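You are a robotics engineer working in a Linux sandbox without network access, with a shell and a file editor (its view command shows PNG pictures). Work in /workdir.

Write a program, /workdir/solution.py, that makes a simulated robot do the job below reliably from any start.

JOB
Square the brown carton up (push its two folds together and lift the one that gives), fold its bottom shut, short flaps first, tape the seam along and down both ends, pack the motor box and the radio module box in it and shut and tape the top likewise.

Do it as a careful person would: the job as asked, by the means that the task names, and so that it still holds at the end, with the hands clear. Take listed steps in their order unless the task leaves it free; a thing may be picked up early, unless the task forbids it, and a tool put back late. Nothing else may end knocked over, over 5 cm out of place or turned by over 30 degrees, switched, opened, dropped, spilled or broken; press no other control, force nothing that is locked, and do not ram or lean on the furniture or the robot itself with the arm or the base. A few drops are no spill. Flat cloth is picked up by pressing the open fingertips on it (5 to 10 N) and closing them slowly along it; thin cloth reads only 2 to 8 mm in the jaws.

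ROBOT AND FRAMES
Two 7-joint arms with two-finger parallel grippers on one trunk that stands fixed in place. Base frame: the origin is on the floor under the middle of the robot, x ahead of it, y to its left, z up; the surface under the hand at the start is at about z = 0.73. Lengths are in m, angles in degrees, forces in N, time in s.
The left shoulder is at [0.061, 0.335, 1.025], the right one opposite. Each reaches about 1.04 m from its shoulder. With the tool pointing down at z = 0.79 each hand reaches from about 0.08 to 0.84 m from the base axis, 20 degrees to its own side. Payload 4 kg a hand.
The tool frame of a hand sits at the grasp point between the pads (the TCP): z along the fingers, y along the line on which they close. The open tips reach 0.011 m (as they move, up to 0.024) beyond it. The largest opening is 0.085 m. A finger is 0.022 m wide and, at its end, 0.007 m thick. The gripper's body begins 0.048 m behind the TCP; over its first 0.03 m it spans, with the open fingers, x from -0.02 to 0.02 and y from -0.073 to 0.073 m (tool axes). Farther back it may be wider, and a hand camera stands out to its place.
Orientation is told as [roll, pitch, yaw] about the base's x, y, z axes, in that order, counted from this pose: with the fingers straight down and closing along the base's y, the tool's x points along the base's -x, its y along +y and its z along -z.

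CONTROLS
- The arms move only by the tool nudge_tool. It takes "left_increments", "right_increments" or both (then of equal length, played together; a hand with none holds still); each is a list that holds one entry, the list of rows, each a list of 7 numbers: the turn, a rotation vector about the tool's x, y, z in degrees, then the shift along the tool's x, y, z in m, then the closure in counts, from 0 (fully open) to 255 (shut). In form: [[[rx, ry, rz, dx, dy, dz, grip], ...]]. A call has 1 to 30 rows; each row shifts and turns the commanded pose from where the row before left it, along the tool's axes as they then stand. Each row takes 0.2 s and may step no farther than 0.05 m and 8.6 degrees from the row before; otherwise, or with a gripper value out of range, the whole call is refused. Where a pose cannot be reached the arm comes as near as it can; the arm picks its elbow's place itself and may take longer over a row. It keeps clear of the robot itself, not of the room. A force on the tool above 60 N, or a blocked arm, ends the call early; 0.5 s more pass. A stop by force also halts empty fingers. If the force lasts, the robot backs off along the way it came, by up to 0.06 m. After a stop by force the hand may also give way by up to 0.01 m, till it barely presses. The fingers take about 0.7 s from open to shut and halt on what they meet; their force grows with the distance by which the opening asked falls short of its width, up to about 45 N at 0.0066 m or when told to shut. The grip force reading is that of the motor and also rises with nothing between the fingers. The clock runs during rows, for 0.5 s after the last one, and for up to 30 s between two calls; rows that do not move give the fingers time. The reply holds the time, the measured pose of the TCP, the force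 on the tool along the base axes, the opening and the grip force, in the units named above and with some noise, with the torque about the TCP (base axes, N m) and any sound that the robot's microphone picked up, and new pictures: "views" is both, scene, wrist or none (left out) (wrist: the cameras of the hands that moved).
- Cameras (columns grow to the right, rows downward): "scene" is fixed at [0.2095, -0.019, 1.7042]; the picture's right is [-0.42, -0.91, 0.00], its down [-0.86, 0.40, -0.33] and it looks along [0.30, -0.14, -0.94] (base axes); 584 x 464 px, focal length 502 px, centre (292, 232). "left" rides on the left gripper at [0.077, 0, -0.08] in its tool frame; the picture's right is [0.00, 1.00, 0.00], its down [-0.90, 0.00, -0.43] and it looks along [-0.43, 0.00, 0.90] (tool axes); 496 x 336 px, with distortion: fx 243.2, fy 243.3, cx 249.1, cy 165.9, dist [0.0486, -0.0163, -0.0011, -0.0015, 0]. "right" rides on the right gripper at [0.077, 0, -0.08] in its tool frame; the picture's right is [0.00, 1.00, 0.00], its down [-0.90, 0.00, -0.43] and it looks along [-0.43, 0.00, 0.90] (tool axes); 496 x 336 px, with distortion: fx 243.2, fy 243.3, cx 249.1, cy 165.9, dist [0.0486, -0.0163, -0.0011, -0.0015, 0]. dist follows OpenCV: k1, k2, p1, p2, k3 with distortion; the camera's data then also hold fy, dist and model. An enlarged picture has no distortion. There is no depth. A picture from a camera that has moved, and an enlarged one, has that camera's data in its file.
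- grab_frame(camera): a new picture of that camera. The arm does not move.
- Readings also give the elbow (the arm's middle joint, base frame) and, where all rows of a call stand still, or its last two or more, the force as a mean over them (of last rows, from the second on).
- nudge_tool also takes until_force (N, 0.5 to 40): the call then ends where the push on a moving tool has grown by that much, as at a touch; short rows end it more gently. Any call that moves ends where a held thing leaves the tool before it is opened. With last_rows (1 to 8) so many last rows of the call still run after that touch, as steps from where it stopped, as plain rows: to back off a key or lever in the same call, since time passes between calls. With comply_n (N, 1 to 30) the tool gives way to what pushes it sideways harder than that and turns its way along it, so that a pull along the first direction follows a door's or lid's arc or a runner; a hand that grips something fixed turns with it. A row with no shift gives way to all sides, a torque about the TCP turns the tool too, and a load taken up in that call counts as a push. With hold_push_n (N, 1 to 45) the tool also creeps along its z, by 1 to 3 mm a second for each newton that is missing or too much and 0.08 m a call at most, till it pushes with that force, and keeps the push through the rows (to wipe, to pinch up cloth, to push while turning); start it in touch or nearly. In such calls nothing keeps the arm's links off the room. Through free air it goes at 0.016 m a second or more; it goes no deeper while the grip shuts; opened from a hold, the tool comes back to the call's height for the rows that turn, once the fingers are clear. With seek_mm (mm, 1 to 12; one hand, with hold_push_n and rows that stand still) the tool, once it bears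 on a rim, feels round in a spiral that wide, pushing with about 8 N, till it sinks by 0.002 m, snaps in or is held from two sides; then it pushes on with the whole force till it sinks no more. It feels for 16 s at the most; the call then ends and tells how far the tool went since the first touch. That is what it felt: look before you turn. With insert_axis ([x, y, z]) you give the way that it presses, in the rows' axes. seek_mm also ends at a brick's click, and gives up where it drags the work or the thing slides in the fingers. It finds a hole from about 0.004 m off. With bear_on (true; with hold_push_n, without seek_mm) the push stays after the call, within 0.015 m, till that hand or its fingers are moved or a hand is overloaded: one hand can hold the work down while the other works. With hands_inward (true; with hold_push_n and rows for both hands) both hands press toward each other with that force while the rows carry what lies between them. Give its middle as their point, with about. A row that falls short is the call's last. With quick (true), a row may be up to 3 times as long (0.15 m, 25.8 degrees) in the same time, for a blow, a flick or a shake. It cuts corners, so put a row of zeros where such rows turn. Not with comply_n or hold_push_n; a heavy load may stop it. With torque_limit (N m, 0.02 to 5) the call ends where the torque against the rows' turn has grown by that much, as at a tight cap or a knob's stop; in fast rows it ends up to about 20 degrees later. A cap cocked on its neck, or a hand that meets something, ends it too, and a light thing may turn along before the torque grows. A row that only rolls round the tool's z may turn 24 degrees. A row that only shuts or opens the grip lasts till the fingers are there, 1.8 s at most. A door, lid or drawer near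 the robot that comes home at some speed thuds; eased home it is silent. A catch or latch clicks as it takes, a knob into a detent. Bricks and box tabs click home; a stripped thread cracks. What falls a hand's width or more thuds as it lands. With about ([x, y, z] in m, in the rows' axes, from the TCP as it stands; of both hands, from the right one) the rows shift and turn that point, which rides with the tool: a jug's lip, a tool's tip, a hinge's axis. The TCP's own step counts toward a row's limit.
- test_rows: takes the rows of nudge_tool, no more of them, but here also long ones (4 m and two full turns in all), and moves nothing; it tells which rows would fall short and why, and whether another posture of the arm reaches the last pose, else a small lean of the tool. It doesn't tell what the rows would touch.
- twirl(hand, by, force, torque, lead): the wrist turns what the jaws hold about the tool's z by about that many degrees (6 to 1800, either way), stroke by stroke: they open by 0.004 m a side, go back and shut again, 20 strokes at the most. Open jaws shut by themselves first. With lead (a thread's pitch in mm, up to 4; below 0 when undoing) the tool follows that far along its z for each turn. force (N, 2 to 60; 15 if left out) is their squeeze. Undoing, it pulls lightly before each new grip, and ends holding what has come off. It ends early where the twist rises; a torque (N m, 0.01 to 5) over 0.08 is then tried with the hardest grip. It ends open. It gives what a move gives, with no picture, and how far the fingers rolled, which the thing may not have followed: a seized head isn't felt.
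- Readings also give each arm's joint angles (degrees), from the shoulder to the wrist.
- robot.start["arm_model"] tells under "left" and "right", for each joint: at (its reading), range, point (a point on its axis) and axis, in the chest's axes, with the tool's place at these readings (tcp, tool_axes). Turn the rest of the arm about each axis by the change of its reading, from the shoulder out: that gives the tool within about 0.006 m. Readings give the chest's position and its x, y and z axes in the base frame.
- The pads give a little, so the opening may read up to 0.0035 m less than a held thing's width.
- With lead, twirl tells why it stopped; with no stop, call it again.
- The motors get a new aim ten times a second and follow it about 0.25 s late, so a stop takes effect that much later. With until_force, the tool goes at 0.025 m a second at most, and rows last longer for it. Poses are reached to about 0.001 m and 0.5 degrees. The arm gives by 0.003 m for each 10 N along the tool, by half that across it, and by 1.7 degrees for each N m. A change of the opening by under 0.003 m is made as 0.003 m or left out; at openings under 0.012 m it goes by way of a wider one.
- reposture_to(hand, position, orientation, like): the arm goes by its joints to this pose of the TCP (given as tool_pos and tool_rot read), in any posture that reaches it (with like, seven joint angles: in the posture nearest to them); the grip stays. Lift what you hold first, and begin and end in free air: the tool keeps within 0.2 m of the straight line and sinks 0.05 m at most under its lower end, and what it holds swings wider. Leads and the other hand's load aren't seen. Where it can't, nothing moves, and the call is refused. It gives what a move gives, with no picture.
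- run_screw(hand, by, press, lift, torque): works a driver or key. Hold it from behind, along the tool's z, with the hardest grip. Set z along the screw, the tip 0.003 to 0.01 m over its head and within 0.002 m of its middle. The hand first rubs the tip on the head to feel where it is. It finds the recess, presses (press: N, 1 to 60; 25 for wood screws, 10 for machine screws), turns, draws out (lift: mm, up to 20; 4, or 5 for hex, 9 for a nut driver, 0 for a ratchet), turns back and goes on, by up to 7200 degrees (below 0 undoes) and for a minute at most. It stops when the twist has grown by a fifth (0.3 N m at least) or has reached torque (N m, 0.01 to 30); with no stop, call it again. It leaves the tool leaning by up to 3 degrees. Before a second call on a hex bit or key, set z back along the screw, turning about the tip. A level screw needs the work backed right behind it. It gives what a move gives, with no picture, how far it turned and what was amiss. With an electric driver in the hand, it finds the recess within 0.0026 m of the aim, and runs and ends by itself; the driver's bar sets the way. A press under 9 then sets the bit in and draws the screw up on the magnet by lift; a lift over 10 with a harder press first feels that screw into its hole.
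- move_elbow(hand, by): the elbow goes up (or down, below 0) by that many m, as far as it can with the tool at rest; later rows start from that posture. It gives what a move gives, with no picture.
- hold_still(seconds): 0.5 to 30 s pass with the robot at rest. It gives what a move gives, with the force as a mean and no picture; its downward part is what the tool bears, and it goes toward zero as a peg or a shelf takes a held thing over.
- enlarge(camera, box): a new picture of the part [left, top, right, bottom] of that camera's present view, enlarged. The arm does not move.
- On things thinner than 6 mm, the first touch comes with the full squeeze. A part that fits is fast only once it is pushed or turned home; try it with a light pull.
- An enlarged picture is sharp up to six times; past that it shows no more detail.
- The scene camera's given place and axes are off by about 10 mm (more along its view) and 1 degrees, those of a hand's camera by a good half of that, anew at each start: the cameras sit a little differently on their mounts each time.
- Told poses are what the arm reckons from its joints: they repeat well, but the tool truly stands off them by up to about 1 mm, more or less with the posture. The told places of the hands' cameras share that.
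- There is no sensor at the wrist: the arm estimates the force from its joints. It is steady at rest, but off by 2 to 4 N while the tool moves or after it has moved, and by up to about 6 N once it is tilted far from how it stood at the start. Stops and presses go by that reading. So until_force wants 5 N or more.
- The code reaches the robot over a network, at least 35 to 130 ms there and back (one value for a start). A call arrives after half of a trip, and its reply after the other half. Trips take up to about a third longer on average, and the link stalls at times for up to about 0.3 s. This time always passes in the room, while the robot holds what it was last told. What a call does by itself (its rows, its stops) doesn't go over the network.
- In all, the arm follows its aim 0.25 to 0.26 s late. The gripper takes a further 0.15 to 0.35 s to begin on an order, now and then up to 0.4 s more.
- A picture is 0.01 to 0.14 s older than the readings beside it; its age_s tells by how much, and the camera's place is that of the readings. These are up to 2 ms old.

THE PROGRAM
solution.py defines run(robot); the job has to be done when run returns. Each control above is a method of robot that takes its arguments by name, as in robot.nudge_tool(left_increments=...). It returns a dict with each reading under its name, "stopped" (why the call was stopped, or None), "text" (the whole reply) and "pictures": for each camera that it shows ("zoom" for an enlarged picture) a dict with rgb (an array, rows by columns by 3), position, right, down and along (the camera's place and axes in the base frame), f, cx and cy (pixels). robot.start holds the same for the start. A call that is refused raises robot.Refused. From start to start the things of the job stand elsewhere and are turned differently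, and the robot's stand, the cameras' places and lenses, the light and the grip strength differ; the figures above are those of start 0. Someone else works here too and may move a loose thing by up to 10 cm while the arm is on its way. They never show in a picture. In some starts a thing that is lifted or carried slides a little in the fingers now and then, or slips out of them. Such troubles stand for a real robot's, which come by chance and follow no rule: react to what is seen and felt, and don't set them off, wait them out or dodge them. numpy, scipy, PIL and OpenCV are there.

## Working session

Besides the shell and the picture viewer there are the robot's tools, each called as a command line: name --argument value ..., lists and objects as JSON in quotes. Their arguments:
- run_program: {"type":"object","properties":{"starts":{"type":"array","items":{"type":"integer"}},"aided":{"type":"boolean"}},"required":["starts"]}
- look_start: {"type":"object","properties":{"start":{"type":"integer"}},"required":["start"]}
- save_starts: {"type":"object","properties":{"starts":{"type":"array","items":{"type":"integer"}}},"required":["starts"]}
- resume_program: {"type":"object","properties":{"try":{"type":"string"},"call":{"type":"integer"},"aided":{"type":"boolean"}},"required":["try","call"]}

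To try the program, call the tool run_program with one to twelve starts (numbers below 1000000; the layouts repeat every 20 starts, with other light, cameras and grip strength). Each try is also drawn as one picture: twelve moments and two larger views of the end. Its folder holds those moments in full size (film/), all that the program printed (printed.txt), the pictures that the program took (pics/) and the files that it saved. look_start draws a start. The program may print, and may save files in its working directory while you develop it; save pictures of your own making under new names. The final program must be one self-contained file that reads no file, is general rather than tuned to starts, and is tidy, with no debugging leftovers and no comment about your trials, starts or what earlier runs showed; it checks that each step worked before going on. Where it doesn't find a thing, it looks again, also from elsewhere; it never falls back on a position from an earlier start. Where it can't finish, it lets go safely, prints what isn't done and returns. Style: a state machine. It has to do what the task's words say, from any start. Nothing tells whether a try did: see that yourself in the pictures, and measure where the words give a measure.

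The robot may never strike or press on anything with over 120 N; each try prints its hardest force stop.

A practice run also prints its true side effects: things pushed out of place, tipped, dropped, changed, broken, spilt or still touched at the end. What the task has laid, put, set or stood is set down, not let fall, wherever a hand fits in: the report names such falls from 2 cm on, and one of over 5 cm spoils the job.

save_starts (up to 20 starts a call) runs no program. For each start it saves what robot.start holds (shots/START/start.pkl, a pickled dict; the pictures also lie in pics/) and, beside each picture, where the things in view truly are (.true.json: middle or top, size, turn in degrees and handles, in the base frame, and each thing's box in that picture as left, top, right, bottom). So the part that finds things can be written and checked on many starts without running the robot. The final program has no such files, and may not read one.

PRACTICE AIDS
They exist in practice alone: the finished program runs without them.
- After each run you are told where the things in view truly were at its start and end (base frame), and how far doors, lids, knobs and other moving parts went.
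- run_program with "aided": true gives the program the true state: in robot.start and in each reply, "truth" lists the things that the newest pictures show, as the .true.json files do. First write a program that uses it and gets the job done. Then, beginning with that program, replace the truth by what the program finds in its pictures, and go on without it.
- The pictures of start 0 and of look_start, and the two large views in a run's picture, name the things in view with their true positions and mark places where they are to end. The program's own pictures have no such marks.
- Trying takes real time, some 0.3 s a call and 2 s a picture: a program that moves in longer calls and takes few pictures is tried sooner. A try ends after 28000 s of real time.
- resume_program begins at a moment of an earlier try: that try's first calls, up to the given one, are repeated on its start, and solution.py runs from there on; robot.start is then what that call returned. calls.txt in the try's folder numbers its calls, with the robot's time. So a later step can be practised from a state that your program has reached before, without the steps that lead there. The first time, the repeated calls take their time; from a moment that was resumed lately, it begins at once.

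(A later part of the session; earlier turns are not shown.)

```bash
cd /workdir && cat src/g_job.py
```

```text
# ------------------------------------------------------------------------------------ job

class State(Enum):
    SURVEY = "find the things"
    CLEAR = "move the boxes out of the way"
    ALIGN = "lay the flat carton ready"
    SQUARE = "square the carton up"
    STAND = "stand the carton bottom up"
    FOLD_SHORT = "fold the short flaps"
    FOLD_LONG = "fold the long flaps"
    TAPE = "tape the seam"
    CHECK_TAPE = "check the tape"
    TURN = "turn the carton upright"
    PACK = "pack the boxes"
    DONE = "done"


TRIES = 6
GOOD_FIT, POOR_FIT = 0.6, 0.3
# For each box: its place along the carton and the side of the hand's camera, toward the middle.
SLOTS = {"radio module box": (0.043, 180), "motor box": (-0.043, 0)}
CARTON_FLOOR = 2 * CARD


class Job:
    """The state machine. Each state is the method of its name and returns the next state."""

    def __init__(self, robot):
        self.robot = robot
        self.arms = Arms(robot)
        self.cameras = both(lambda hand: Camera(robot.start["pictures"][hand]))
        self.bench = None
        self.carton = self.gun = None
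        self.boxes, self.packed = {}, set()
        self.upright = False

    def run(self, state):
        visits = collections.Counter()
        while state is not State.DONE:
            visits[state, self.upright] += 1
            if visits[state, self.upright] > TRIES:
                break
            print(state.value)
            try:
                state = getattr(self, state.name.lower())()
            except (Setback, self.robot.Refused) as setback:
                print("setback:", setback)
                self.withdraw()
        self.withdraw()
        print("the carton is packed and taped" if state is State.DONE else "not done: " + self.undone(state))

    def undone(self, state):
        order = [step.value for step in State][:-1]
        closing = order[order.index(State.FOLD_SHORT.value):order.index(State.TURN.value)]
        steps = order + [step + " at the top" for step in closing]
        on_top = self.upright and state.value in closing
        return ", ".join(steps[steps.index(state.value + " at the top" * on_top):])

    # ---- looking

    def snap(self, hands=SIDE):
        return [View(self.robot.grab_frame(camera=hand)["pictures"][hand], self.cameras[hand]) for hand in hands]

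    def look(self, poses):
        self.rest(*filter(self.arms.tangled, poses))
        self.arms.travel({hand: self.arms.at_ease(hand, pose) for hand, pose in poses.items()})
        return self.snap(poses)

    def side_for(self, hand, target, offset):
        """The side of the target that lies so many degrees inward from the hand's shoulder."""
        return heading(bearing(self.arms.shoulder[hand] - target) + SIDE[hand] * offset)

    def overview(self):
        """Wide views of the whole table."""
        views = []
        for left, right in ((0.22, -0.15), (0.0, -0.37)):
            views += self.look({"left": viewing(vec(0.47, left, TABLE), heading(-105), 12, 0.45),
                                "right": viewing(vec(0.47, right, TABLE), heading(105), 12, 0.45)})
        return views

    def see(self, kinds, place, poses_for):
        """Look closely at a thing; if it is not near its last place, look over the table for it."""
        for attempt in range(4):
            sighting = recognise(self.look(poses_for(place, attempt)), kinds, place)
            if sighting.score > GOOD_FIT and sighting.place.near(place, 0.04, 360):
                return sighting
            place = sighting.place if sighting.score > POOR_FIT else spot(self.overview(), kinds[0])
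        raise Setback(f"the {kinds[0].name} was not recognised")

    def see_carton(self, *kinds):
        height = np.vstack(kinds[0].shape(*kinds[0].angles))[:, 2].max() / 2
        sighting = self.see(kinds, self.carton, lambda place, attempt: both(lambda hand: viewing(
            place.at(0, 0, height), heading(SIDE[hand] * (65 + 20 * (attempt % 2))), 45, 0.35 + 0.02 * attempt)))
        self.carton = sighting.place
        return sighting

    def see_standing(self, long_flaps, short_flaps):
        """Look at the standing carton, and bring it back to its site if it stands out of reach."""
        sighting = self.see_carton(*standing(self.upright, long_flaps, short_flaps))
        if self.bench.margin(self.carton) < min(self.bench.margin(self.bench.site), 0.01) - 0.015:
            height = 0.07 if self.upright else 0.087
            self.carry_carton(self.carton.at(0, 0, height), height, 0, TABLE + height + 0.02)
            sighting = self.see_carton(sighting.kind)
        return sighting

    def confirm(self, sighting, hands=SIDE):
        if not still_there(self.snap(hands), sighting):
            raise Setback(f"the {sighting.kind.name} has moved")

    # ---- moving

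    def rest(self, *hands, work=0.0):
        """Take these hands to their own sides, away from the work at this y."""
        if hands:
            self.arms.travel({hand: Pose(vec(0.45, SIDE[hand] * max(0.37, SIDE[hand] * work + 0.28), 1.06),
                                         leaning(heading(-SIDE[hand] * 30)), OPEN) for hand in hands})
        for hand in filter(self.arms.tangled, hands):
            self.arms.untangle(hand)

    def withdraw(self):
        """Put back what the hands hold, and take them out of the way."""
        try:
            self.arms.rise(1.0)
            if "right" in self.arms.carrying:
                self.return_gun()
            if "left" in self.arms.carrying:
                self.put_down("left", self.arms.carrying["left"])
            self.rest(*SIDE)
        except (Setback, self.robot.Refused) as setback:
            print("setback:", setback)

    def lower(self, poses):
        """Go down to these poses gently; anything met on the way is a setback."""
        if self.arms.move(poses, step=0.02, touch=12):
            raise Setback("a hand met something on its way down")

    def take(self, hand, grip, opening, name):
        """Close the hand on a thing that should be as wide as the grip."""
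        self.arms.move({hand: grip.opened(opening).shifted(0.06 * Z)})
        self.lower({hand: grip.opened(opening)})
        if abs(self.arms.grip(hand, SHUT if hand == "right" else grip.width - 0.01) - grip.width) > 0.007:
            self.arms.grip(hand, opening)
            raise Setback(f"the {name} is not in the fingers")
        self.arms.carrying[hand] = grip.opened(opening)

    def release(self, hand, pose):
        """Lower what the hand holds until it stands, and open the hand as the pose says."""
        self.arms.move({hand: pose.shifted(-0.001 * Z)}, step=0.004, touch=8)
        del self.arms.carrying[hand]
        self.arms.grip(hand, pose.width)

    def put_down(self, hand, pose):
        self.arms.travel({hand: pose.shifted(0.1 * Z)})
        self.arms.move({hand: pose.shifted(0.025 * Z)}, step=0.02)
        self.release(hand, pose)
        self.arms.rise(0.93, [hand])

    def carry_carton(self, pinch, end_height, angle, lift):
        """Pinch the carton at this point, turn it by the angle and set it down at the site."""
        arms, start = self.arms, Place(pinch, self.carton.yaw)
        end = self.bench.site.level(TABLE + end_height)
        for hand, pose in pinching_poses(start.level(pinch[2] + 0.16), 0, 0.05).items():
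            arms.travel({hand: pose})
        arms.move(paths_of([pinching_poses(start, 0, 0.03), pinching_poses(start, 0, 0.012)]), step=0.025)
        arms.move(pinching_poses(start, 0, -0.006), step=0.003, rest=2)
        path = [pinching_poses(start.level(pinch[2] + 0.02), 0, -0.006), pinching_poses(start.level(lift), 0, -0.006)]
        for share in np.linspace(0, 1, 2 + angle // 6)[1:]:
            place = Place(at_height(pinch + share * (end.centre - pinch), lift), start.yaw + share * (end.yaw - start.yaw))
            path.append(pinching_poses(place, share * angle, -0.006))
        arms.move(paths_of(path + [pinching_poses(end.level(end.centre[2] + 0.01), angle, -0.006)]), step=0.015, turn=7)
        arms.move(pinching_poses(end, angle, -0.006), step=0.003, rest=2)
        self.carton = self.bench.site
        arms.move(pinching_poses(end, angle, 0.01), step=0.003)
        arms.move(paths_of([pinching_poses(end.level(end.centre[2] + 0.03), angle, 0.035),
                            pinching_poses(end.level(1.0), angle, 0.055)]))
        self.rest(*SIDE, work=end.centre[1])

    # ---- boxes

    def strain(self, grip, name):
        """How awkward it is for the left hand to hold a box like this."""
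        fingers = grip.point + np.outer([1, -1], (grip.width / 2 + 0.016) * grip.axes[:, 1])
        crowding = sum(max(0, 0.02 - (np.abs(place.local(fingers)[:, :2]) - vec(*BOXES[other][1][:2]) / 2)
                           .max(axis=1).min()) for other, place in self.boxes.items() if other != name)
        reach = self.arms.reach("left", grip.shifted(0.08 * Z))
        roll = abs(self.arms.posture("left", grip)[6])
        return (1 + grip.axes[2, 2] + max(0, roll - 130) / 100 + 10 * crowding + 10 * max(0, reach - 0.7)
                + 10 * max(0, 0.005 - self.bench.clearance(balls_of(grip)[1:])))

    def see_box(self, name):
        sighting = self.see(box_kinds(name), self.boxes[name], lambda place, attempt: {"left": viewing(
            place.at(0, 0, 0.02), self.side_for("left", place.centre, 70 - 140 * (attempt % 2)), 30, 0.3)})
        self.boxes[name] = sighting.place
        return sighting

    def grip_for(self, box):
        size = np.ptp(box.kind.shape()[0], axis=0)
        tips = box.place.at(0, 0, max(0.015, size[2] - 0.022))
        grips = []
        for quarter, lean in itertools.product(range(4), (0, -18, 18, -35, 35)):
            axes, width = leaning(heading(box.place.yaw + 90 * quarter), lean), size[1 - quarter % 2]
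            if width < 0.06:
                grips.append(Pose(tips - fingertip(width) * axes[:, 2], axes, width))
        return min(grips, key=lambda grip: self.strain(grip, box.kind.name))

    def pick_box(self, name):
        """Lift a box; give the grip as it would be with the box at the origin."""
        box = self.see_box(name)
        grip = self.grip_for(box)
        views = self.look({"left": grip.opened(OPEN).shifted(0.1 * Z)})
        closer = refine(views, box.kind, box.place)
        if closer.score < POOR_FIT or not closer.place.near(box.place, 0.008, 8):
            raise Setback(f"the {name} has moved")
        grip = grip.shifted((closer.place.centre - box.place.centre) / 2)
        self.take("left", grip, grip.width + 0.024, name)
        self.arms.rise(grip.point[2] + 0.08, ["left"])
        return grip.shifted(-(box.place.centre + closer.place.centre) / 2)

    @staticmethod
    def regrip(grip, centre, yaw):
        """The same grip on a box that stands at this centre, with the hand's camera on this side."""
        turn = spin(Z, yaw - bearing(grip.axes[:, 0]))
        return Pose(centre + turn @ grip.point, turn @ grip.axes, grip.width)

    def park_box(self, name, grip):
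        parking = self.bench.parking_spot([place.centre for other, place in self.boxes.items() if other != name])
        grip = min((self.regrip(grip, parking.centre, yaw) for yaw in (0, 90, -90, 180)),
                   key=lambda grip: self.strain(grip, name))
        self.put_down("left", grip.opened(grip.width + 0.024))
        self.boxes[name] = Place(parking.centre, bearing(grip.axes[:, 0]))

    # ---- the states

    def survey(self):
        for camera in self.cameras.values():
            camera.error = np.zeros(7)
        views = self.overview()
        flat = recognise(views, [FLAT], spot(views, FLAT))
        centre = flat.place.centre
        for hand, other in itertools.permutations(SIDE):
            self.rest(other, work=centre[1])
            for offset, slant, distance in ((60, 30, 0.38), (140, 8, 0.28), (220, 8, 0.4), (290, 35, 0.33)):
                views += self.look({hand: viewing(centre, self.side_for(hand, centre, offset), slant, distance)})
        flat = refine(views, FLAT, flat_by_slits(views, flat.place), calibrate=True)
        if flat.score < 0.7:
            raise Setback("the flat carton was not recognised")
        self.carton, self.bench = flat.place, Bench(views, self.arms.shoulder, flat.place)
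        self.arms.evasion = lambda hand, pose: self.bench.evasion(pose, hand == "right" and hand in self.arms.carrying)
        self.boxes = {name: spot(views, box_kinds(name)[0]) for name in BOXES}
        self.gun = spot(views, GUN)
        return State.CLEAR

    def clear(self):
        self.rest("right")
        for name in sorted(BOXES, key=lambda name: -self.boxes[name].centre[1]):
            if self.boxes[name].centre[1] < self.bench.flat_place.centre[1] + 0.28:
                self.park_box(name, self.pick_box(name))
        return State.ALIGN

    def align(self):
        flat, goal = self.see_carton(FLAT), self.bench.flat_place
        if self.carton.near(goal, 0.02, 6):
            return State.SQUARE
        for hand, pose in pressing_poses(self.carton, 0.1).items():
            self.arms.travel({hand: pose})
        self.confirm(flat)
        self.lower(pressing_poses(self.carton, 0.006))
        self.arms.move(pressing_poses(self.carton, -0.006), step=0.003, rest=2)
        corners = CORNER_SIGNS * vec(0.17, 0.12, 0)
        path = [Place(vec(self.carton.centre[0], goal.centre[1], TABLE), self.carton.yaw)]
        path += [goal._replace(yaw=yaw) for yaw in np.linspace(self.carton.yaw, goal.yaw, 20)]
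        path = [self.bench.drawn_back(place, corners, 0.01) for place in path]
        self.arms.move(paths_of([pressing_poses(place, -0.006) for place in path]), step=0.01, rest=1)
        self.carton = goal
        self.arms.rise(0.86)
        return State.SQUARE

    def square(self):
        """Push the folds together, lift the left one, and bend it over so far that it springs back square."""
        arms = self.arms
        sighting = self.see_carton(FLAT, TUBE)
        shear, flat = 0, self.carton
        if sighting.kind is TUBE:
            shear = min(round(sighting.angles[0]), 88)
            flat = Place(self.carton.at(0, HALF_LENGTH * (1 - cosd(shear))), self.carton.yaw - 90)
        elif not flat.near(self.bench.flat_place, 0.025, 8):
            return State.ALIGN

        def lifting(angles):
            return [squaring_poses(flat, angle)["left"] for angle in angles]

        ready = squaring_poses(flat, shear, back=0.014)
        arms.rise(ready["left"].point[2] + 0.1)
        arms.travel(both(lambda hand: ready[hand].shifted(0.1 * Z)))
        self.confirm(sighting)
        self.lower(both(lambda hand: ready[hand].shifted(0.008 * Z * (shear > 0))))
        arms.move(squaring_poses(flat, shear), step=0.003, rest=2)
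        if not shear:
            arms.move(paths_of([squaring_poses(flat, angle) for angle in (0.3, 0.6, 1, 1.5, 2, 3, 4, 5, 6)]), rest=2)
        arms.move(paths_of([squaring_poses(flat, angle) for angle in np.linspace(max(shear, 7), 88, 44 - shear // 2 + 1)]), rest=2)
        away = squaring_poses(flat, 88, back=0.02)["right"]
        arms.move({"right": [away, away.shifted(0.1 * Z + 0.05 * flat.e), away.shifted(0.15 * Z + 0.2 * flat.e)]})
        arms.move({"left": lifting([*range(90, 131, 2), *range(131, 140)])}, rest=3)
        arms.move({"left": lifting(range(138, 89, -2))}, rest=3)
        arms.move({"left": arms.aim["left"].shifted(0.05 * Z)}, step=0.005)
        arms.rise(1.0)
        self.carton = Place(flat.at(HALF_LENGTH, 0), flat.yaw + 90)
        return State.STAND

    def stand(self):
        sighting = self.see_carton(TUBE, FLAT, *standing(False, [0], [0]))
        if sighting.kind is FLAT or sighting.angles[0] < 85 and sighting.kind is TUBE:
            return State.SQUARE
        if sighting.kind is TUBE:
            offset = LONG_CREASE - 0.015
            self.carry_carton(self.carton.at(-offset, 0, HALF_LENGTH + CARD), MIDDLE[False] + offset, 90, TABLE + 0.2)
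        return State.FOLD_SHORT

    def fold_short(self):
        arms = self.arms
        sighting = self.see_standing([0], [0, 60])
        top = self.carton.level(TOP[self.upright])
        for hand in SIDE:
            arms.travel({hand: short_flap_pose(top, hand, -25).shifted(0.05 * Z)})
        self.confirm(sighting)
        arms.move(both(lambda hand: [short_flap_pose(top, hand, angle) for angle in range(-25, 123, 7)]), rest=2)
        arms.move(both(lambda hand: [short_flap_pose(top, hand, angle) for angle in range(112, 51, -12)]))
        arms.move(both(lambda hand: [arms.aim[hand].shifted(0.07 * Z + SIDE[hand] * (0.03 * top.e + across * top.n))
                                     for across in (0, 0.1)]))
        return State.FOLD_LONG

    def fold_long(self):
        arms = self.arms
        sighting = self.see_standing([0, 45], [60, 0])
        if sighting.angles[1::2].min() < 30:
            return State.FOLD_SHORT
        top = self.carton.level(TOP[self.upright])

        def folding(hand, *angles):
            return [long_flap_pose(top, hand, angle) for angle in range(*angles)]

        arms.travel({"right": long_flap_pose(top, "right", -25).shifted(0.06 * Z - 0.05 * top.n)})
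        arms.travel({"left": keeping_pose(top, 0.1)})
        self.confirm(sighting)
        arms.move({"left": keeping_pose(top, -0.024)}, step=0.008, rest=2)
        arms.move({"right": folding("right", -25, 66, 5)}, rest=2)
        arms.move({"left": [keeping_pose(top, 0.1), long_flap_pose(top, "left", -25).shifted(0.06 * Z + 0.01 * top.n)]})
        arms.move({"left": folding("left", -25, 66, 5)}, rest=1)
        arms.move(both(lambda hand: folding(hand, 70, 96, 5)), rest=2)
        arms.move(both(lambda hand: folding(hand, 85, 20, -10)))
        arms.move(both(lambda hand: arms.aim[hand].shifted(0.08 * Z + 0.06 * SIDE[hand] * top.n)))
        return State.TAPE

    def tape(self):
        sighting = self.see_standing([45, 0], [70])
        if sighting.angles[::2].min() < 25:
            return State.FOLD_LONG
        self.pick_gun()
        self.run_gun(sighting)
        self.return_gun()
        return State.CHECK_TAPE

    def pick_gun(self):
        gun = self.see([GUN], self.gun, lambda place, attempt: {"right": viewing(
            place.at(0, 0, 0.03), heading(100 - 30 * attempt), 25, 0.33)})
        views = self.look({"right": viewing(gun.place.at(0.03, 0, 0.03), gun.place.e, 8, 0.27)})
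        closer = refine(views, GUN, gun.place)
        self.gun = closer.place
        if closer.score < GOOD_FIT or not closer.place.near(gun.place, 0.008, 5):
            raise Setback("the tape gun has moved")
        grip = Pose(self.gun.at(0, 0, GUN_GRIP_HEIGHT), leaning(self.gun.e), GUN_HANDLE_WIDTH)
        self.arms.travel({"right": grip.opened(0.06).shifted(0.1 * Z)})
        self.confirm(closer, ["right"])
        self.take("right", grip, 0.06, GUN.name)

    def run_gun(self, sighting):
        """Lay one strip up the far wall, along the seam and down the near wall, and cut it."""
        arms, top = self.arms, self.carton.level(TOP[self.upright])

        def roll(*stations, **pace):
            arms.move({"right": [rolling_pose(top, *station) for station in stations]}, **pace)

        arms.rise(0.87, ["right"])
        arms.travel({"left": viewing(top.centre, heading(top.yaw + 60), 55, 0.42)})
        arms.travel({"right": gun_pose(top, 0, 1.0 - top.centre[2], 40, across=-0.2)})
        self.confirm(sighting, ["left"])
        arms.move({"right": [gun_pose(top, 0.135, 0.08, FAR_SLOPE), gun_pose(top, 0.128, -TAPE_LEG, FAR_SLOPE)]},
                  step=0.025, turn=6)
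        arms.travel({"left": straddling_pose(top, 0.09)})
        arms.move({"left": straddling_pose(top, -0.009)}, step=0.006, rest=2)
        arms.heard.clear()
        roll((END_WALL, -TAPE_LEG, 0, FAR_SLOPE, 6), step=0.004, rest=2)
        roll(*[(END_WALL - 0.004 * facing / 90, -0.005 + 0.005 * facing / 90, facing, FAR_SLOPE, 6)
               for facing in range(0, 91, 15)], (0.04, 0, 90, FAR_SLOPE, 8), step=0.005, rest=2)
        arms.move({"left": [straddling_pose(top, 0.03), straddling_pose(top, 0.06).shifted(0.14 * top.n)]}, step=0.02)
        arms.travel({"left": steadying_pose(top, 0.04, 0.09)})
        arms.move({"left": [steadying_pose(top, 0.01), steadying_pose(top, -0.011)]}, step=0.005, rest=2)
        roll(*[(along, 0, 90, np.interp(along, [-0.1, 0.04], [NEAR_SLOPE, FAR_SLOPE]), 7)
               for along in np.linspace(0.03, -0.1, 14)], step=0.006, turn=3, rest=1)
        arms.move({"right": [gun_pose(top, along, up, NEAR_SLOPE)
                             for along, up in ((-0.118, 0.006), (-0.124, -0.002), (-0.124, -0.01))]}, step=0.004)
        roll((-END_WALL, -0.01, 180, NEAR_SLOPE, 7.5), step=0.004, rest=1)
        roll((-END_WALL, -TAPE_LEG, 180, NEAR_SLOPE, 7.5), step=0.005, rest=1)
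        roll((-END_WALL, -TAPE_LEG, 180, 46, 6), (-END_WALL, -TAPE_LEG, 180, 56, 4), turn=3, rest=1)
        arms.move({"right": [gun_pose(top, -0.135, -TAPE_LEG, 55), gun_pose(top, -0.135, 0.04, 55, across=-0.06)]},
                  step=0.025)

    def return_gun(self):
        arms, top = self.arms, self.carton.level(TOP[self.upright])
        arms.rise(1.0, ["left"])
        arms.travel({"left": viewing(top.centre, heading(top.yaw + 55), 50, 0.36)})
        arms.travel({"right": gun_pose(top, 0, 1.0 - top.centre[2], 40, across=-0.2)})
        self.put_down("right", arms.carrying["right"])

    def check_tape(self):
        self.see_carton(*standing(self.upright, [90], [90]))
        top = self.carton.level(TOP[self.upright])
        views = self.look(both(lambda hand: viewing(top.at(SIDE[hand] * 0.07, 0, -0.02),
                                                    SIDE[hand] * heading(top.yaw + 50), 55, 0.27)))
        seam = np.array([top.at(along, 0) for along in np.linspace(-0.09, 0.09, 19)])
        shares = [tape_share(views, seam, 0.048 * top.n)]
        for end, view in zip((1, -1), views):
            leg = np.array([top.at(end * END_WALL, 0, -down) for down in np.linspace(0.012, 0.04, 8)])
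            shares.append(tape_share([view], leg, 0.048 * top.n))
        print("tape", shares)
        return State.DONE if self.upright else State.TURN

    def turn(self):
        self.see_carton(*standing(False, [90], [90]))
        self.carry_carton(at_height(self.carton.centre, TOP[False] - 0.083), 0.083, 180, TABLE + 0.17)
        self.upright = True
        return State.PACK

    def pack(self):
        arms = self.arms
        for name in [name for name in BOXES if name not in self.packed]:
            sighting = self.see_standing([0], [0])
            arms.travel({"right": viewing(self.carton.at(0, 0, 0.08), heading(-75), 55, 0.43)})
            grip = self.pick_box(name)
            along, side = SLOTS[name]
            grip = self.regrip(grip, self.carton.at(along, 0, CARTON_FLOOR), self.carton.yaw + side)
            arms.travel({"left": arms.aim["left"].level(0.97)})
            arms.travel({"left": grip.level(0.97)})
            self.confirm(sighting, ["right"])
            arms.move({"left": grip.level(0.97)})
            self.lower({"left": grip.shifted(0.025 * Z)})
            self.release("left", grip.opened(grip.width + 0.012))
            arms.move({"left": arms.aim["left"].level(0.97)}, step=0.02)
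            self.packed.add(name)
            del self.boxes[name]
        return State.FOLD_SHORT


def run(robot):
    Job(robot).run(State.SURVEY)
```

```bash
cd /workdir && cat src/c_vision.py src/d_models.py
```

```text
# --------------------------------------------------------------------------------- vision

# Ranges of log(red / green) and log(green / blue), with the table taken as white.
COLOURS = {
    "card": ((0.11, 0.33), (0.16, 0.52)),
    "tape": ((0.33, 0.51), (0.40, 0.80)),
    "roll": ((0.30, 0.52), (0.52, 1.20)),
    "orange": ((0.49, 0.80), (0.48, 1.20)),
    "red": ((0.40, 2.00), (-0.15, 0.22)),
    "green": ((-0.80, -0.07), (-0.04, 0.40)),
    "blue": ((-0.90, -0.04), (-1.20, -0.14)),
}
# Spread of a camera's error: shift (3), turn (3) and the pixels by which dark things look wider.
CAMERA_SPREAD = vec(0.005, 0.005, 0.006, 0.6, 0.6, 0.6, 0.3)


class Camera:
    """What has been learnt about one hand camera: its white and the error of its mount."""

    def __init__(self, picture):
        rgb = cv2.GaussianBlur(picture["rgb"].astype(np.float32), (0, 0), 1.5).reshape(-1, 3) + 4
        grey = np.abs(np.diff(np.log(rgb), axis=1)).max(axis=1) < 0.2
        bright = rgb.sum(axis=1) > np.median(rgb[grey].sum(axis=1))
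        self.white = np.median(rgb[grey & bright], axis=0)
        self.error = np.zeros(7)


class View:
    """One picture, free of distortion and colour cast, with the pose it was taken from."""

    def __init__(self, picture, camera):
        self.camera = camera
        self.focal = vec(picture["f"], picture.get("fy", picture["f"]))
        self.middle = vec(picture["cx"], picture["cy"]) - 0.5
        self.position = vec(*picture["position"])
        self.axes = frame(vec(*picture["along"]), vec(*picture["right"]))
        matrix = np.vstack([np.column_stack([np.diag(self.focal), self.middle]), Z])
        rgb = cv2.undistort(picture["rgb"], matrix, vec(*picture.get("dist", [0] * 5)))
        self.rgb = (rgb.astype(np.float32) + 4) / camera.white
        self.size = vec(*rgb.shape[1::-1])
        smooth = cv2.GaussianBlur(self.rgb, (0, 0), 0.8)
        self.chroma = -np.diff(np.log(smooth), axis=2)
        self.light = smooth.mean(axis=2)
        fingers = (np.abs(self.chroma).max(axis=2) < 0.14) & (self.light < 0.5)
        fingers[:int(0.58 * len(rgb))] = False
        self.hidden = cv2.dilate((fingers | (rgb.max(axis=2) == 0)).astype(np.uint8), np.ones((5, 5)))

    def mask(self, colours):
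        found = np.zeros(self.light.shape, bool)
        for colour in colours:
            low, high = np.transpose(COLOURS[colour])
            found |= ((self.chroma > low) & (self.chroma < high)).all(axis=2)
        return cv2.morphologyEx((found & (self.light > 0.1)).astype(np.uint8), cv2.MORPH_OPEN,
                                np.ones((3, 3)))

    def _true(self):
        error = self.camera.error
        return self.position + self.axes @ error[:3], turned(self.axes, error[3:6])

    def project(self, points):
        position, axes = self._true()
        seen = (points - position) @ axes
        return seen[..., :2] / np.maximum(seen[..., 2:], 0.01) * self.focal + self.middle

    def rays(self, pixels):
        position, axes = self._true()
        return position, np.column_stack([(pixels - self.middle) / self.focal, np.ones(len(pixels))]) @ axes.T

    def on_level(self, pixels, z):
        position, rays = self.rays(pixels)
        return position + rays * (z - position[2]) / np.minimum(rays[:, 2:], -0.01)

    def sample(self, image, pixels, outside=0.0):
        """Values of an image at these pixels, which may lie between its own."""
        grid = pixels.reshape(-1, pixels.shape[-2], 2).astype(np.float32)
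        values = cv2.remap(image.astype(np.float32), grid, None, cv2.INTER_LINEAR, borderValue=outside)
        return values.reshape(pixels.shape[:-1] + image.shape[2:])

    def patches(self, colours, z):
        """Middle and area, on the level z, of each patch of these colours, largest first."""
        found = []
        joined = cv2.morphologyEx(self.mask(colours), cv2.MORPH_CLOSE, np.ones((5, 5)))
        for contour in cv2.findContours(joined, cv2.RETR_EXTERNAL, cv2.CHAIN_APPROX_SIMPLE)[0]:
            rim = self.on_level(contour[:, 0].astype(float), z)[:, :2].astype(np.float32)
            moments = cv2.moments(rim)
            if moments["m00"] > 1e-4 and np.abs(rim).max() < 1.3:
                found.append(Patch(moments["m00"], vec(moments["m10"] / moments["m00"],
                                                       moments["m01"] / moments["m00"], z), rim))
        return sorted(found, key=lambda patch: -patch.area)


class Patch(NamedTuple):
    area: float
    middle: np.ndarray
    rim: np.ndarray


class Outline:
    """Points on the outline of convex solids in one view, each tied to two of their corners."""

    def __init__(self, view, solids, spacing=4.0):
        self.view = view
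        cover = np.zeros(view.light.shape, np.uint8)
        ends, shares, normals, first = [], [], [], 0
        for solid in solids:
            pixels = view.project(solid).clip(-3000, 3000)
            hull = cv2.convexHull(pixels.astype(np.float32), returnPoints=False)[:, 0]
            cv2.fillConvexPoly(cover, np.round(pixels[hull] * 16).astype(np.int32), 1, shift=4)
            for start, end in zip(hull, np.roll(hull, -1)):
                edge = pixels[end] - pixels[start]
                count = round(min(np.linalg.norm(edge), 600) / spacing)
                if count:
                    ends += [(first + start, first + end)] * count
                    shares += list((np.arange(count) + 0.5) / count)
                    normals += [unit(vec(edge[1], -edge[0]))] * count
            first += len(solid)
        self.ends = np.array(ends, int).reshape(-1, 2)
        self.shares, self.normals = np.array(shares)[:, None], np.array(normals).reshape(-1, 2)
        self.pixels = self._project(solids)
        if len(ends):
            beyond = self.pixels[:, None] + self.normals[:, None] * vec(2.5, 4.5)[:, None]
            self._keep((view.sample(cover, beyond) + view.sample(view.hidden, beyond, 1)).max(axis=1) < 0.3)

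    def _project(self, solids):
        corners = np.vstack(solids)[self.ends]
        return self.view.project(corners[:, 0] + self.shares * (corners[:, 1] - corners[:, 0]))

    def _keep(self, kept):
        self.ends, self.shares = self.ends[kept], self.shares[kept]
        self.normals, self.pixels = self.normals[kept], self.pixels[kept]

    def snap(self, mask, reach):
        """Move each point to the nearby rim of the mask; drop those that find none."""
        if not len(self.pixels):
            return
        steps = np.arange(-reach - 3, reach + 3.25, 0.5)
        inside = self.view.sample(mask, self.pixels[:, None] + self.normals[:, None] * steps[:, None])
        windows = np.lib.stride_tricks.sliding_window_view(inside, 13, axis=1)
        fall = windows @ np.sign(np.arange(6, -7, -1)) / 6
        best = np.argmax(fall - 0.15 * np.abs(steps[6:-6]) / reach, axis=1)
        self.pixels = self.pixels + self.normals * steps[6:-6][best, None]
        steps = np.arange(-2.75, 3, 0.5)
        colours = self.view.sample(self.view.rgb, self.pixels[:, None] + self.normals[:, None] * steps[:, None])
        slope = np.einsum("ijk,ik->ij", np.diff(colours, axis=1), colours[:, -1] - colours[:, 0])
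        weights = (slope / (slope.max(axis=1, keepdims=True) + 1e-9)).clip(0.5, 1) - 0.499
        self.pixels += self.normals * (weights @ (steps[1:] - 0.25) / weights.sum(axis=1))[:, None]
        self._keep(fall.max(axis=1) > 0.65)

    def misses(self, solids):
        return np.sum((self._project(solids) - self.pixels) * self.normals, axis=1) + self.view.camera.error[6]


def search(views, colours, shape, centre, yaws, radius):
    """The place on a grid at which the corners of the shape fall best on these colours."""
    corners = np.vstack(shape)
    corners = np.vstack([corners, (corners + np.roll(corners, 1, axis=0)) / 2])
    corners = corners[np.linspace(0, len(corners) - 1, min(len(corners), 90)).astype(int)]
    steps = np.linspace(-radius, radius, 2 * math.ceil(radius / 0.008) + 1)
    centres = centre + np.array([(x, y, 0) for x in steps for y in steps])
    gaps = [cv2.distanceTransform(1 - view.mask(colours), cv2.DIST_L2, 3).clip(0, 15) for view in views]
    gaps = [np.where(view.hidden, np.minimum(gap, 3), gap) for view, gap in zip(views, gaps)]
    costs = np.array([sum(view.sample(gap, view.project(centres[:, None] + corners @ spin(Z, yaw).T), 4)
                          for view, gap in zip(views, gaps)).mean(axis=1) for yaw in yaws])
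    turn, index = np.unravel_index(costs.argmin(), costs.shape)
    return Place(centres[index], yaws[turn])


def fit(views, colours, solids_of, guess, spread, calibrate=False):
    """Fit solids_of(values) to the views; give the values and the share of the outline that fits.

    With calibrate, the errors of the views' cameras are fitted along with the values.
    """
    cameras = list(dict.fromkeys(view.camera for view in views)) if calibrate else []
    masks = [view.mask(colours) for view in views]
    prior = np.concatenate([guess] + [np.zeros(7)] * len(cameras))
    spread = np.concatenate([spread] + [CAMERA_SPREAD] * len(cameras))
    state = (np.concatenate([guess] + [camera.error for camera in cameras]) - prior) / spread

    def solids(state):
        values = prior + state * spread
        for camera, error in zip(cameras, values[len(guess):].reshape(-1, 7)):
            camera.error = error
        return solids_of(values[:len(guess)])

    def misses(state):
        now = solids(state)
        return np.concatenate([outline.misses(now) for outline in outlines])

    def costs(state):
        scaled = misses(state) * 5 / reach
        return np.concatenate([reach / 12 * np.sign(scaled) * np.sqrt(np.log1p(scaled ** 2)), state])

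    for reach in (14, 10, 6, 4, 3):
        outlines = [Outline(view, solids(state)) for view in views]
        expected = sum(len(outline.pixels) for outline in outlines)
        for outline, mask in zip(outlines, masks):
            outline.snap(mask, reach)
        state = least_squares(costs, state, max_nfev=10).x
    good = np.sum(np.abs(misses(state)) < 1.6)
    return (prior + state * spread)[:len(guess)], good / max(expected, 25)


# --------------------------------------------------------------------------------- things

CARD = 0.0035
HALF_LENGTH, HALF_WIDTH, HALF_HEIGHT = 0.1, 0.07, 0.05
FLAP = 0.071
# From the middle of the carton's height to the creases of its long and short flaps.
LONG_CREASE, SHORT_CREASE = 0.0485, 0.0445
# Height of the carton's middle and of its upper end, upright and upside down.
MIDDLE = {True: HALF_HEIGHT, False: LONG_CREASE + FLAP}
TOP = {upright: TABLE + middle + HALF_HEIGHT for upright, middle in MIDDLE.items()}
BOXES = {"radio module box": ("green", (0.095, 0.052, 0.032)),
         "motor box": ("blue", (0.056, 0.056, 0.04))}
# The tape gun is gripped across its handle; its parts are given in the axes of that tool.
GUN_GRIP_HEIGHT, GUN_HANDLE_WIDTH = 0.029, 0.02
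ROLL, ROLL_RADIUS = vec(0.083, -0.028, 0), 0.055
ROLLER, ROLLER_RADIUS = vec(0.1885, 0.0335, 0), 0.012
CORNER_SIGNS = np.array([(x, y, z) for x in (-1, 1) for y in (-1, 1) for z in (-1, 1)])


class Kind(NamedTuple):
    """A thing in one of its states: its colours, and its solids as they depend on some angles."""
    name: str
    colours: tuple
    shape: Callable
    angles: tuple = ()
    yaws: range = range(-90, 90, 5)


class Sighting(NamedTuple):
    kind: Kind
    place: Place
    angles: np.ndarray
    score: float

    @property
    def solids(self):
        return placed(self.kind.shape(*self.angles), self.place)


def block(middle, *half_edges):
    return middle + CORNER_SIGNS @ np.array(half_edges)


def placed(shape, place):
    axes = spin(Z, place.yaw)
    return [solid @ axes.T + place.centre for solid in shape]


def carton_panels(shear, upper=(0, 0, 0, 0), lower=0):
    """Walls and flaps around the z axis; upper and lower are the angles of the flaps.

    The walls come in the order right, far, left, near. A square carton has a shear of 90.
    """
    length, width = HALF_LENGTH * X, HALF_WIDTH * heading(shear)
    panels = []
    for index, (middle, half) in enumerate(((-width, length), (length, width),
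                                            (width, -length), (-length, -width))):
        out = unit(vec(half[1], -half[0], 0))
        middle = middle + CARD / 2 * out
        crease = SHORT_CREASE if index % 2 else LONG_CREASE
        panels.append(block(middle, half, CARD / 2 * out, crease * Z))
        for up, angle in ((Z, upper[index]), (-Z, lower)):
            flap = FLAP / 2 * (up * cosd(angle) - out * sind(angle))
            panels.append(block(middle + crease * up + flap, half - CARD * unit(half), flap,
                                CARD / 2 * (out * cosd(angle) + up * sind(angle))))
    return panels


def flat_shape():
    """The carton as it comes: x from fold to fold, with the short panel on top at -x."""
    axes = np.column_stack([X, Z, -Y])
    return [panel @ axes.T + (CARD + HALF_WIDTH * sind(2)) * Z for panel in carton_panels(2)]


def tube_shape(shear):
    """The opened carton on a short wall, with x along the tube; at a low shear it leans to +y."""
    axes = np.column_stack([Z, Y, -X]) @ spin(Z, 90 - shear)
    return [panel @ axes.T + (CARD + HALF_LENGTH * sind(shear)) * Z for panel in carton_panels(shear)]


def standing(upright, long_flaps, short_flaps):
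    """The carton on its shut bottom or upside down, with each upper flap at any of its angles."""
    def shape(*flaps):
        return [panel + MIDDLE[upright] * Z for panel in carton_panels(90, flaps, 90 * upright)]
    return [Kind("upright carton" if upright else "upturned carton", ("card", "tape"), shape, flaps)
            for flaps in itertools.product(long_flaps, short_flaps, repeat=2)]


def gun_shape():
    """The red parts of the tape gun: the hub of its roll and its handle."""
    hub = np.array([vec(ROLL[0], -ROLL[1], 0.0535) + 0.037 * heading(angle)
                    for angle in range(0, 360, 15)])
    return [hub, block(vec(-0.0415, 0, 0.028), 0.0635 * X, GUN_HANDLE_WIDTH / 2 * Y, 0.0135 * Z)]


def box_kinds(name):
    """The box on each of its faces, with its longer side along x."""
    colour, (length, width, height) = BOXES[name]
    sizes = dict.fromkeys([(length, width, height), (length, height, width), (width, height, length)])
    return [Kind(name, (colour,), lambda size=size: [block(size[2] / 2 * Z, *np.diag(size) / 2)])
            for size in sizes]


FLAT = Kind("flat carton", ("card",), flat_shape)
TUBE = Kind("opened carton", ("card",), tube_shape, (90,))
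GUN = Kind("tape gun", ("red",), gun_shape, yaws=range(-180, 180, 5))


def refine(views, kind, place, calibrate=False):
    """The sighting that fits the views best, starting from this place."""
    def place_of(values):
        return Place(vec(values[0], values[1], place.centre[2]), values[2])

    values, score = fit(views, kind.colours,
                        lambda values: placed(kind.shape(*values[3:]), place_of(values)),
                        vec(*place.centre[:2], place.yaw, *kind.angles),
                        vec(0.03, 0.03, 10, *[8] * len(kind.angles)), calibrate)
    return Sighting(kind, place_of(values), values[3:], score)


def recognise(views, kinds, place, radius=0.13):
    """The best sighting of any of these kinds, at this place or else within the radius."""
    def best(sightings):
        return max(sightings, key=lambda sighting: sighting.score)

    sighting = best(refine(views, kind, place) for kind in kinds)
    if sighting.score < 0.8:
        sighting = best([sighting] + [refine(views, kind, search(
            views, kind.colours, kind.shape(*kind.angles), place.centre, kind.yaws, radius)) for kind in kinds])
    return refine(views, FLAT, flat_by_slits(views, sighting.place)) if sighting.kind is FLAT else sighting


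def spot(views, kind):
    """Roughly where the views agree on a patch of the thing's colour and size."""
    corners = np.vstack(kind.shape(*kind.angles))
    area = cv2.contourArea(cv2.convexHull(corners[:, :2].astype(np.float32)))
    patches = [patch for view in views for patch in view.patches(kind.colours, TABLE + corners[:, 2].mean())
               if 0.15 * area < patch.area < 5 * area and patch.middle[0] > 0.18]
    if not patches:
        raise Setback(f"the {kind.name} was not found")
    middles, areas = np.array([patch.middle for patch in patches]), vec(*(patch.area for patch in patches))
    votes = np.minimum(areas, area) * (np.linalg.norm(middles - middles[:, None], axis=2) < 0.7 * area ** 0.5)
    return Place(at_height(np.average(middles, axis=0, weights=votes[votes.sum(axis=1).argmax()]), TABLE), 0)


def flat_by_slits(views, place):
    """Of the two yaws at which a flat carton fits, the one at which its slits look darkest."""
    def brightness(place):
        slits = np.array([[place.at(along, side * across, 0.011) for side in (1, -1)
                           for across in np.linspace(0.06, 0.11, 8)]
                          for along in np.arange(-0.045, -0.015, 0.001)])
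        return sum(view.sample(view.light, view.project(slits), 1).mean(axis=1).min() for view in views)
    return min((Place(place.centre, wrap(place.yaw + turn + 90) - 90) for turn in (0, 180)), key=brightness)


def still_there(views, sighting):
    """Whether the views show the thing's outline where it was sighted."""
    expected = found = 0
    for view in views:
        outline = Outline(view, sighting.solids)
        expected += len(outline.pixels)
        distance = np.linalg.norm(view.position - np.vstack(sighting.solids), axis=1).min()
        outline.snap(view.mask(sighting.kind.colours), round(0.007 * view.focal[0] / max(distance, 0.1)))
        found += len(outline.pixels)
    return (found + 10) / (expected + 10) > 0.65


def tape_share(views, points, aside):
    """The share of these points at which some view shows tape, going by the bare card aside of them."""
    def tan(view, points):
        pixels = view.project(points)
        return np.where(view.sample(view.hidden, pixels, 1) > 0, np.nan, view.sample(view.chroma, pixels).sum(axis=1))

    taped = [tan(view, points + share * aside) - np.fmin(tan(view, points + aside), tan(view, points - aside)) > 0.2
             for view in views for share in (-0.25, 0.25)]
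    return np.any(taped, axis=0).mean()
```

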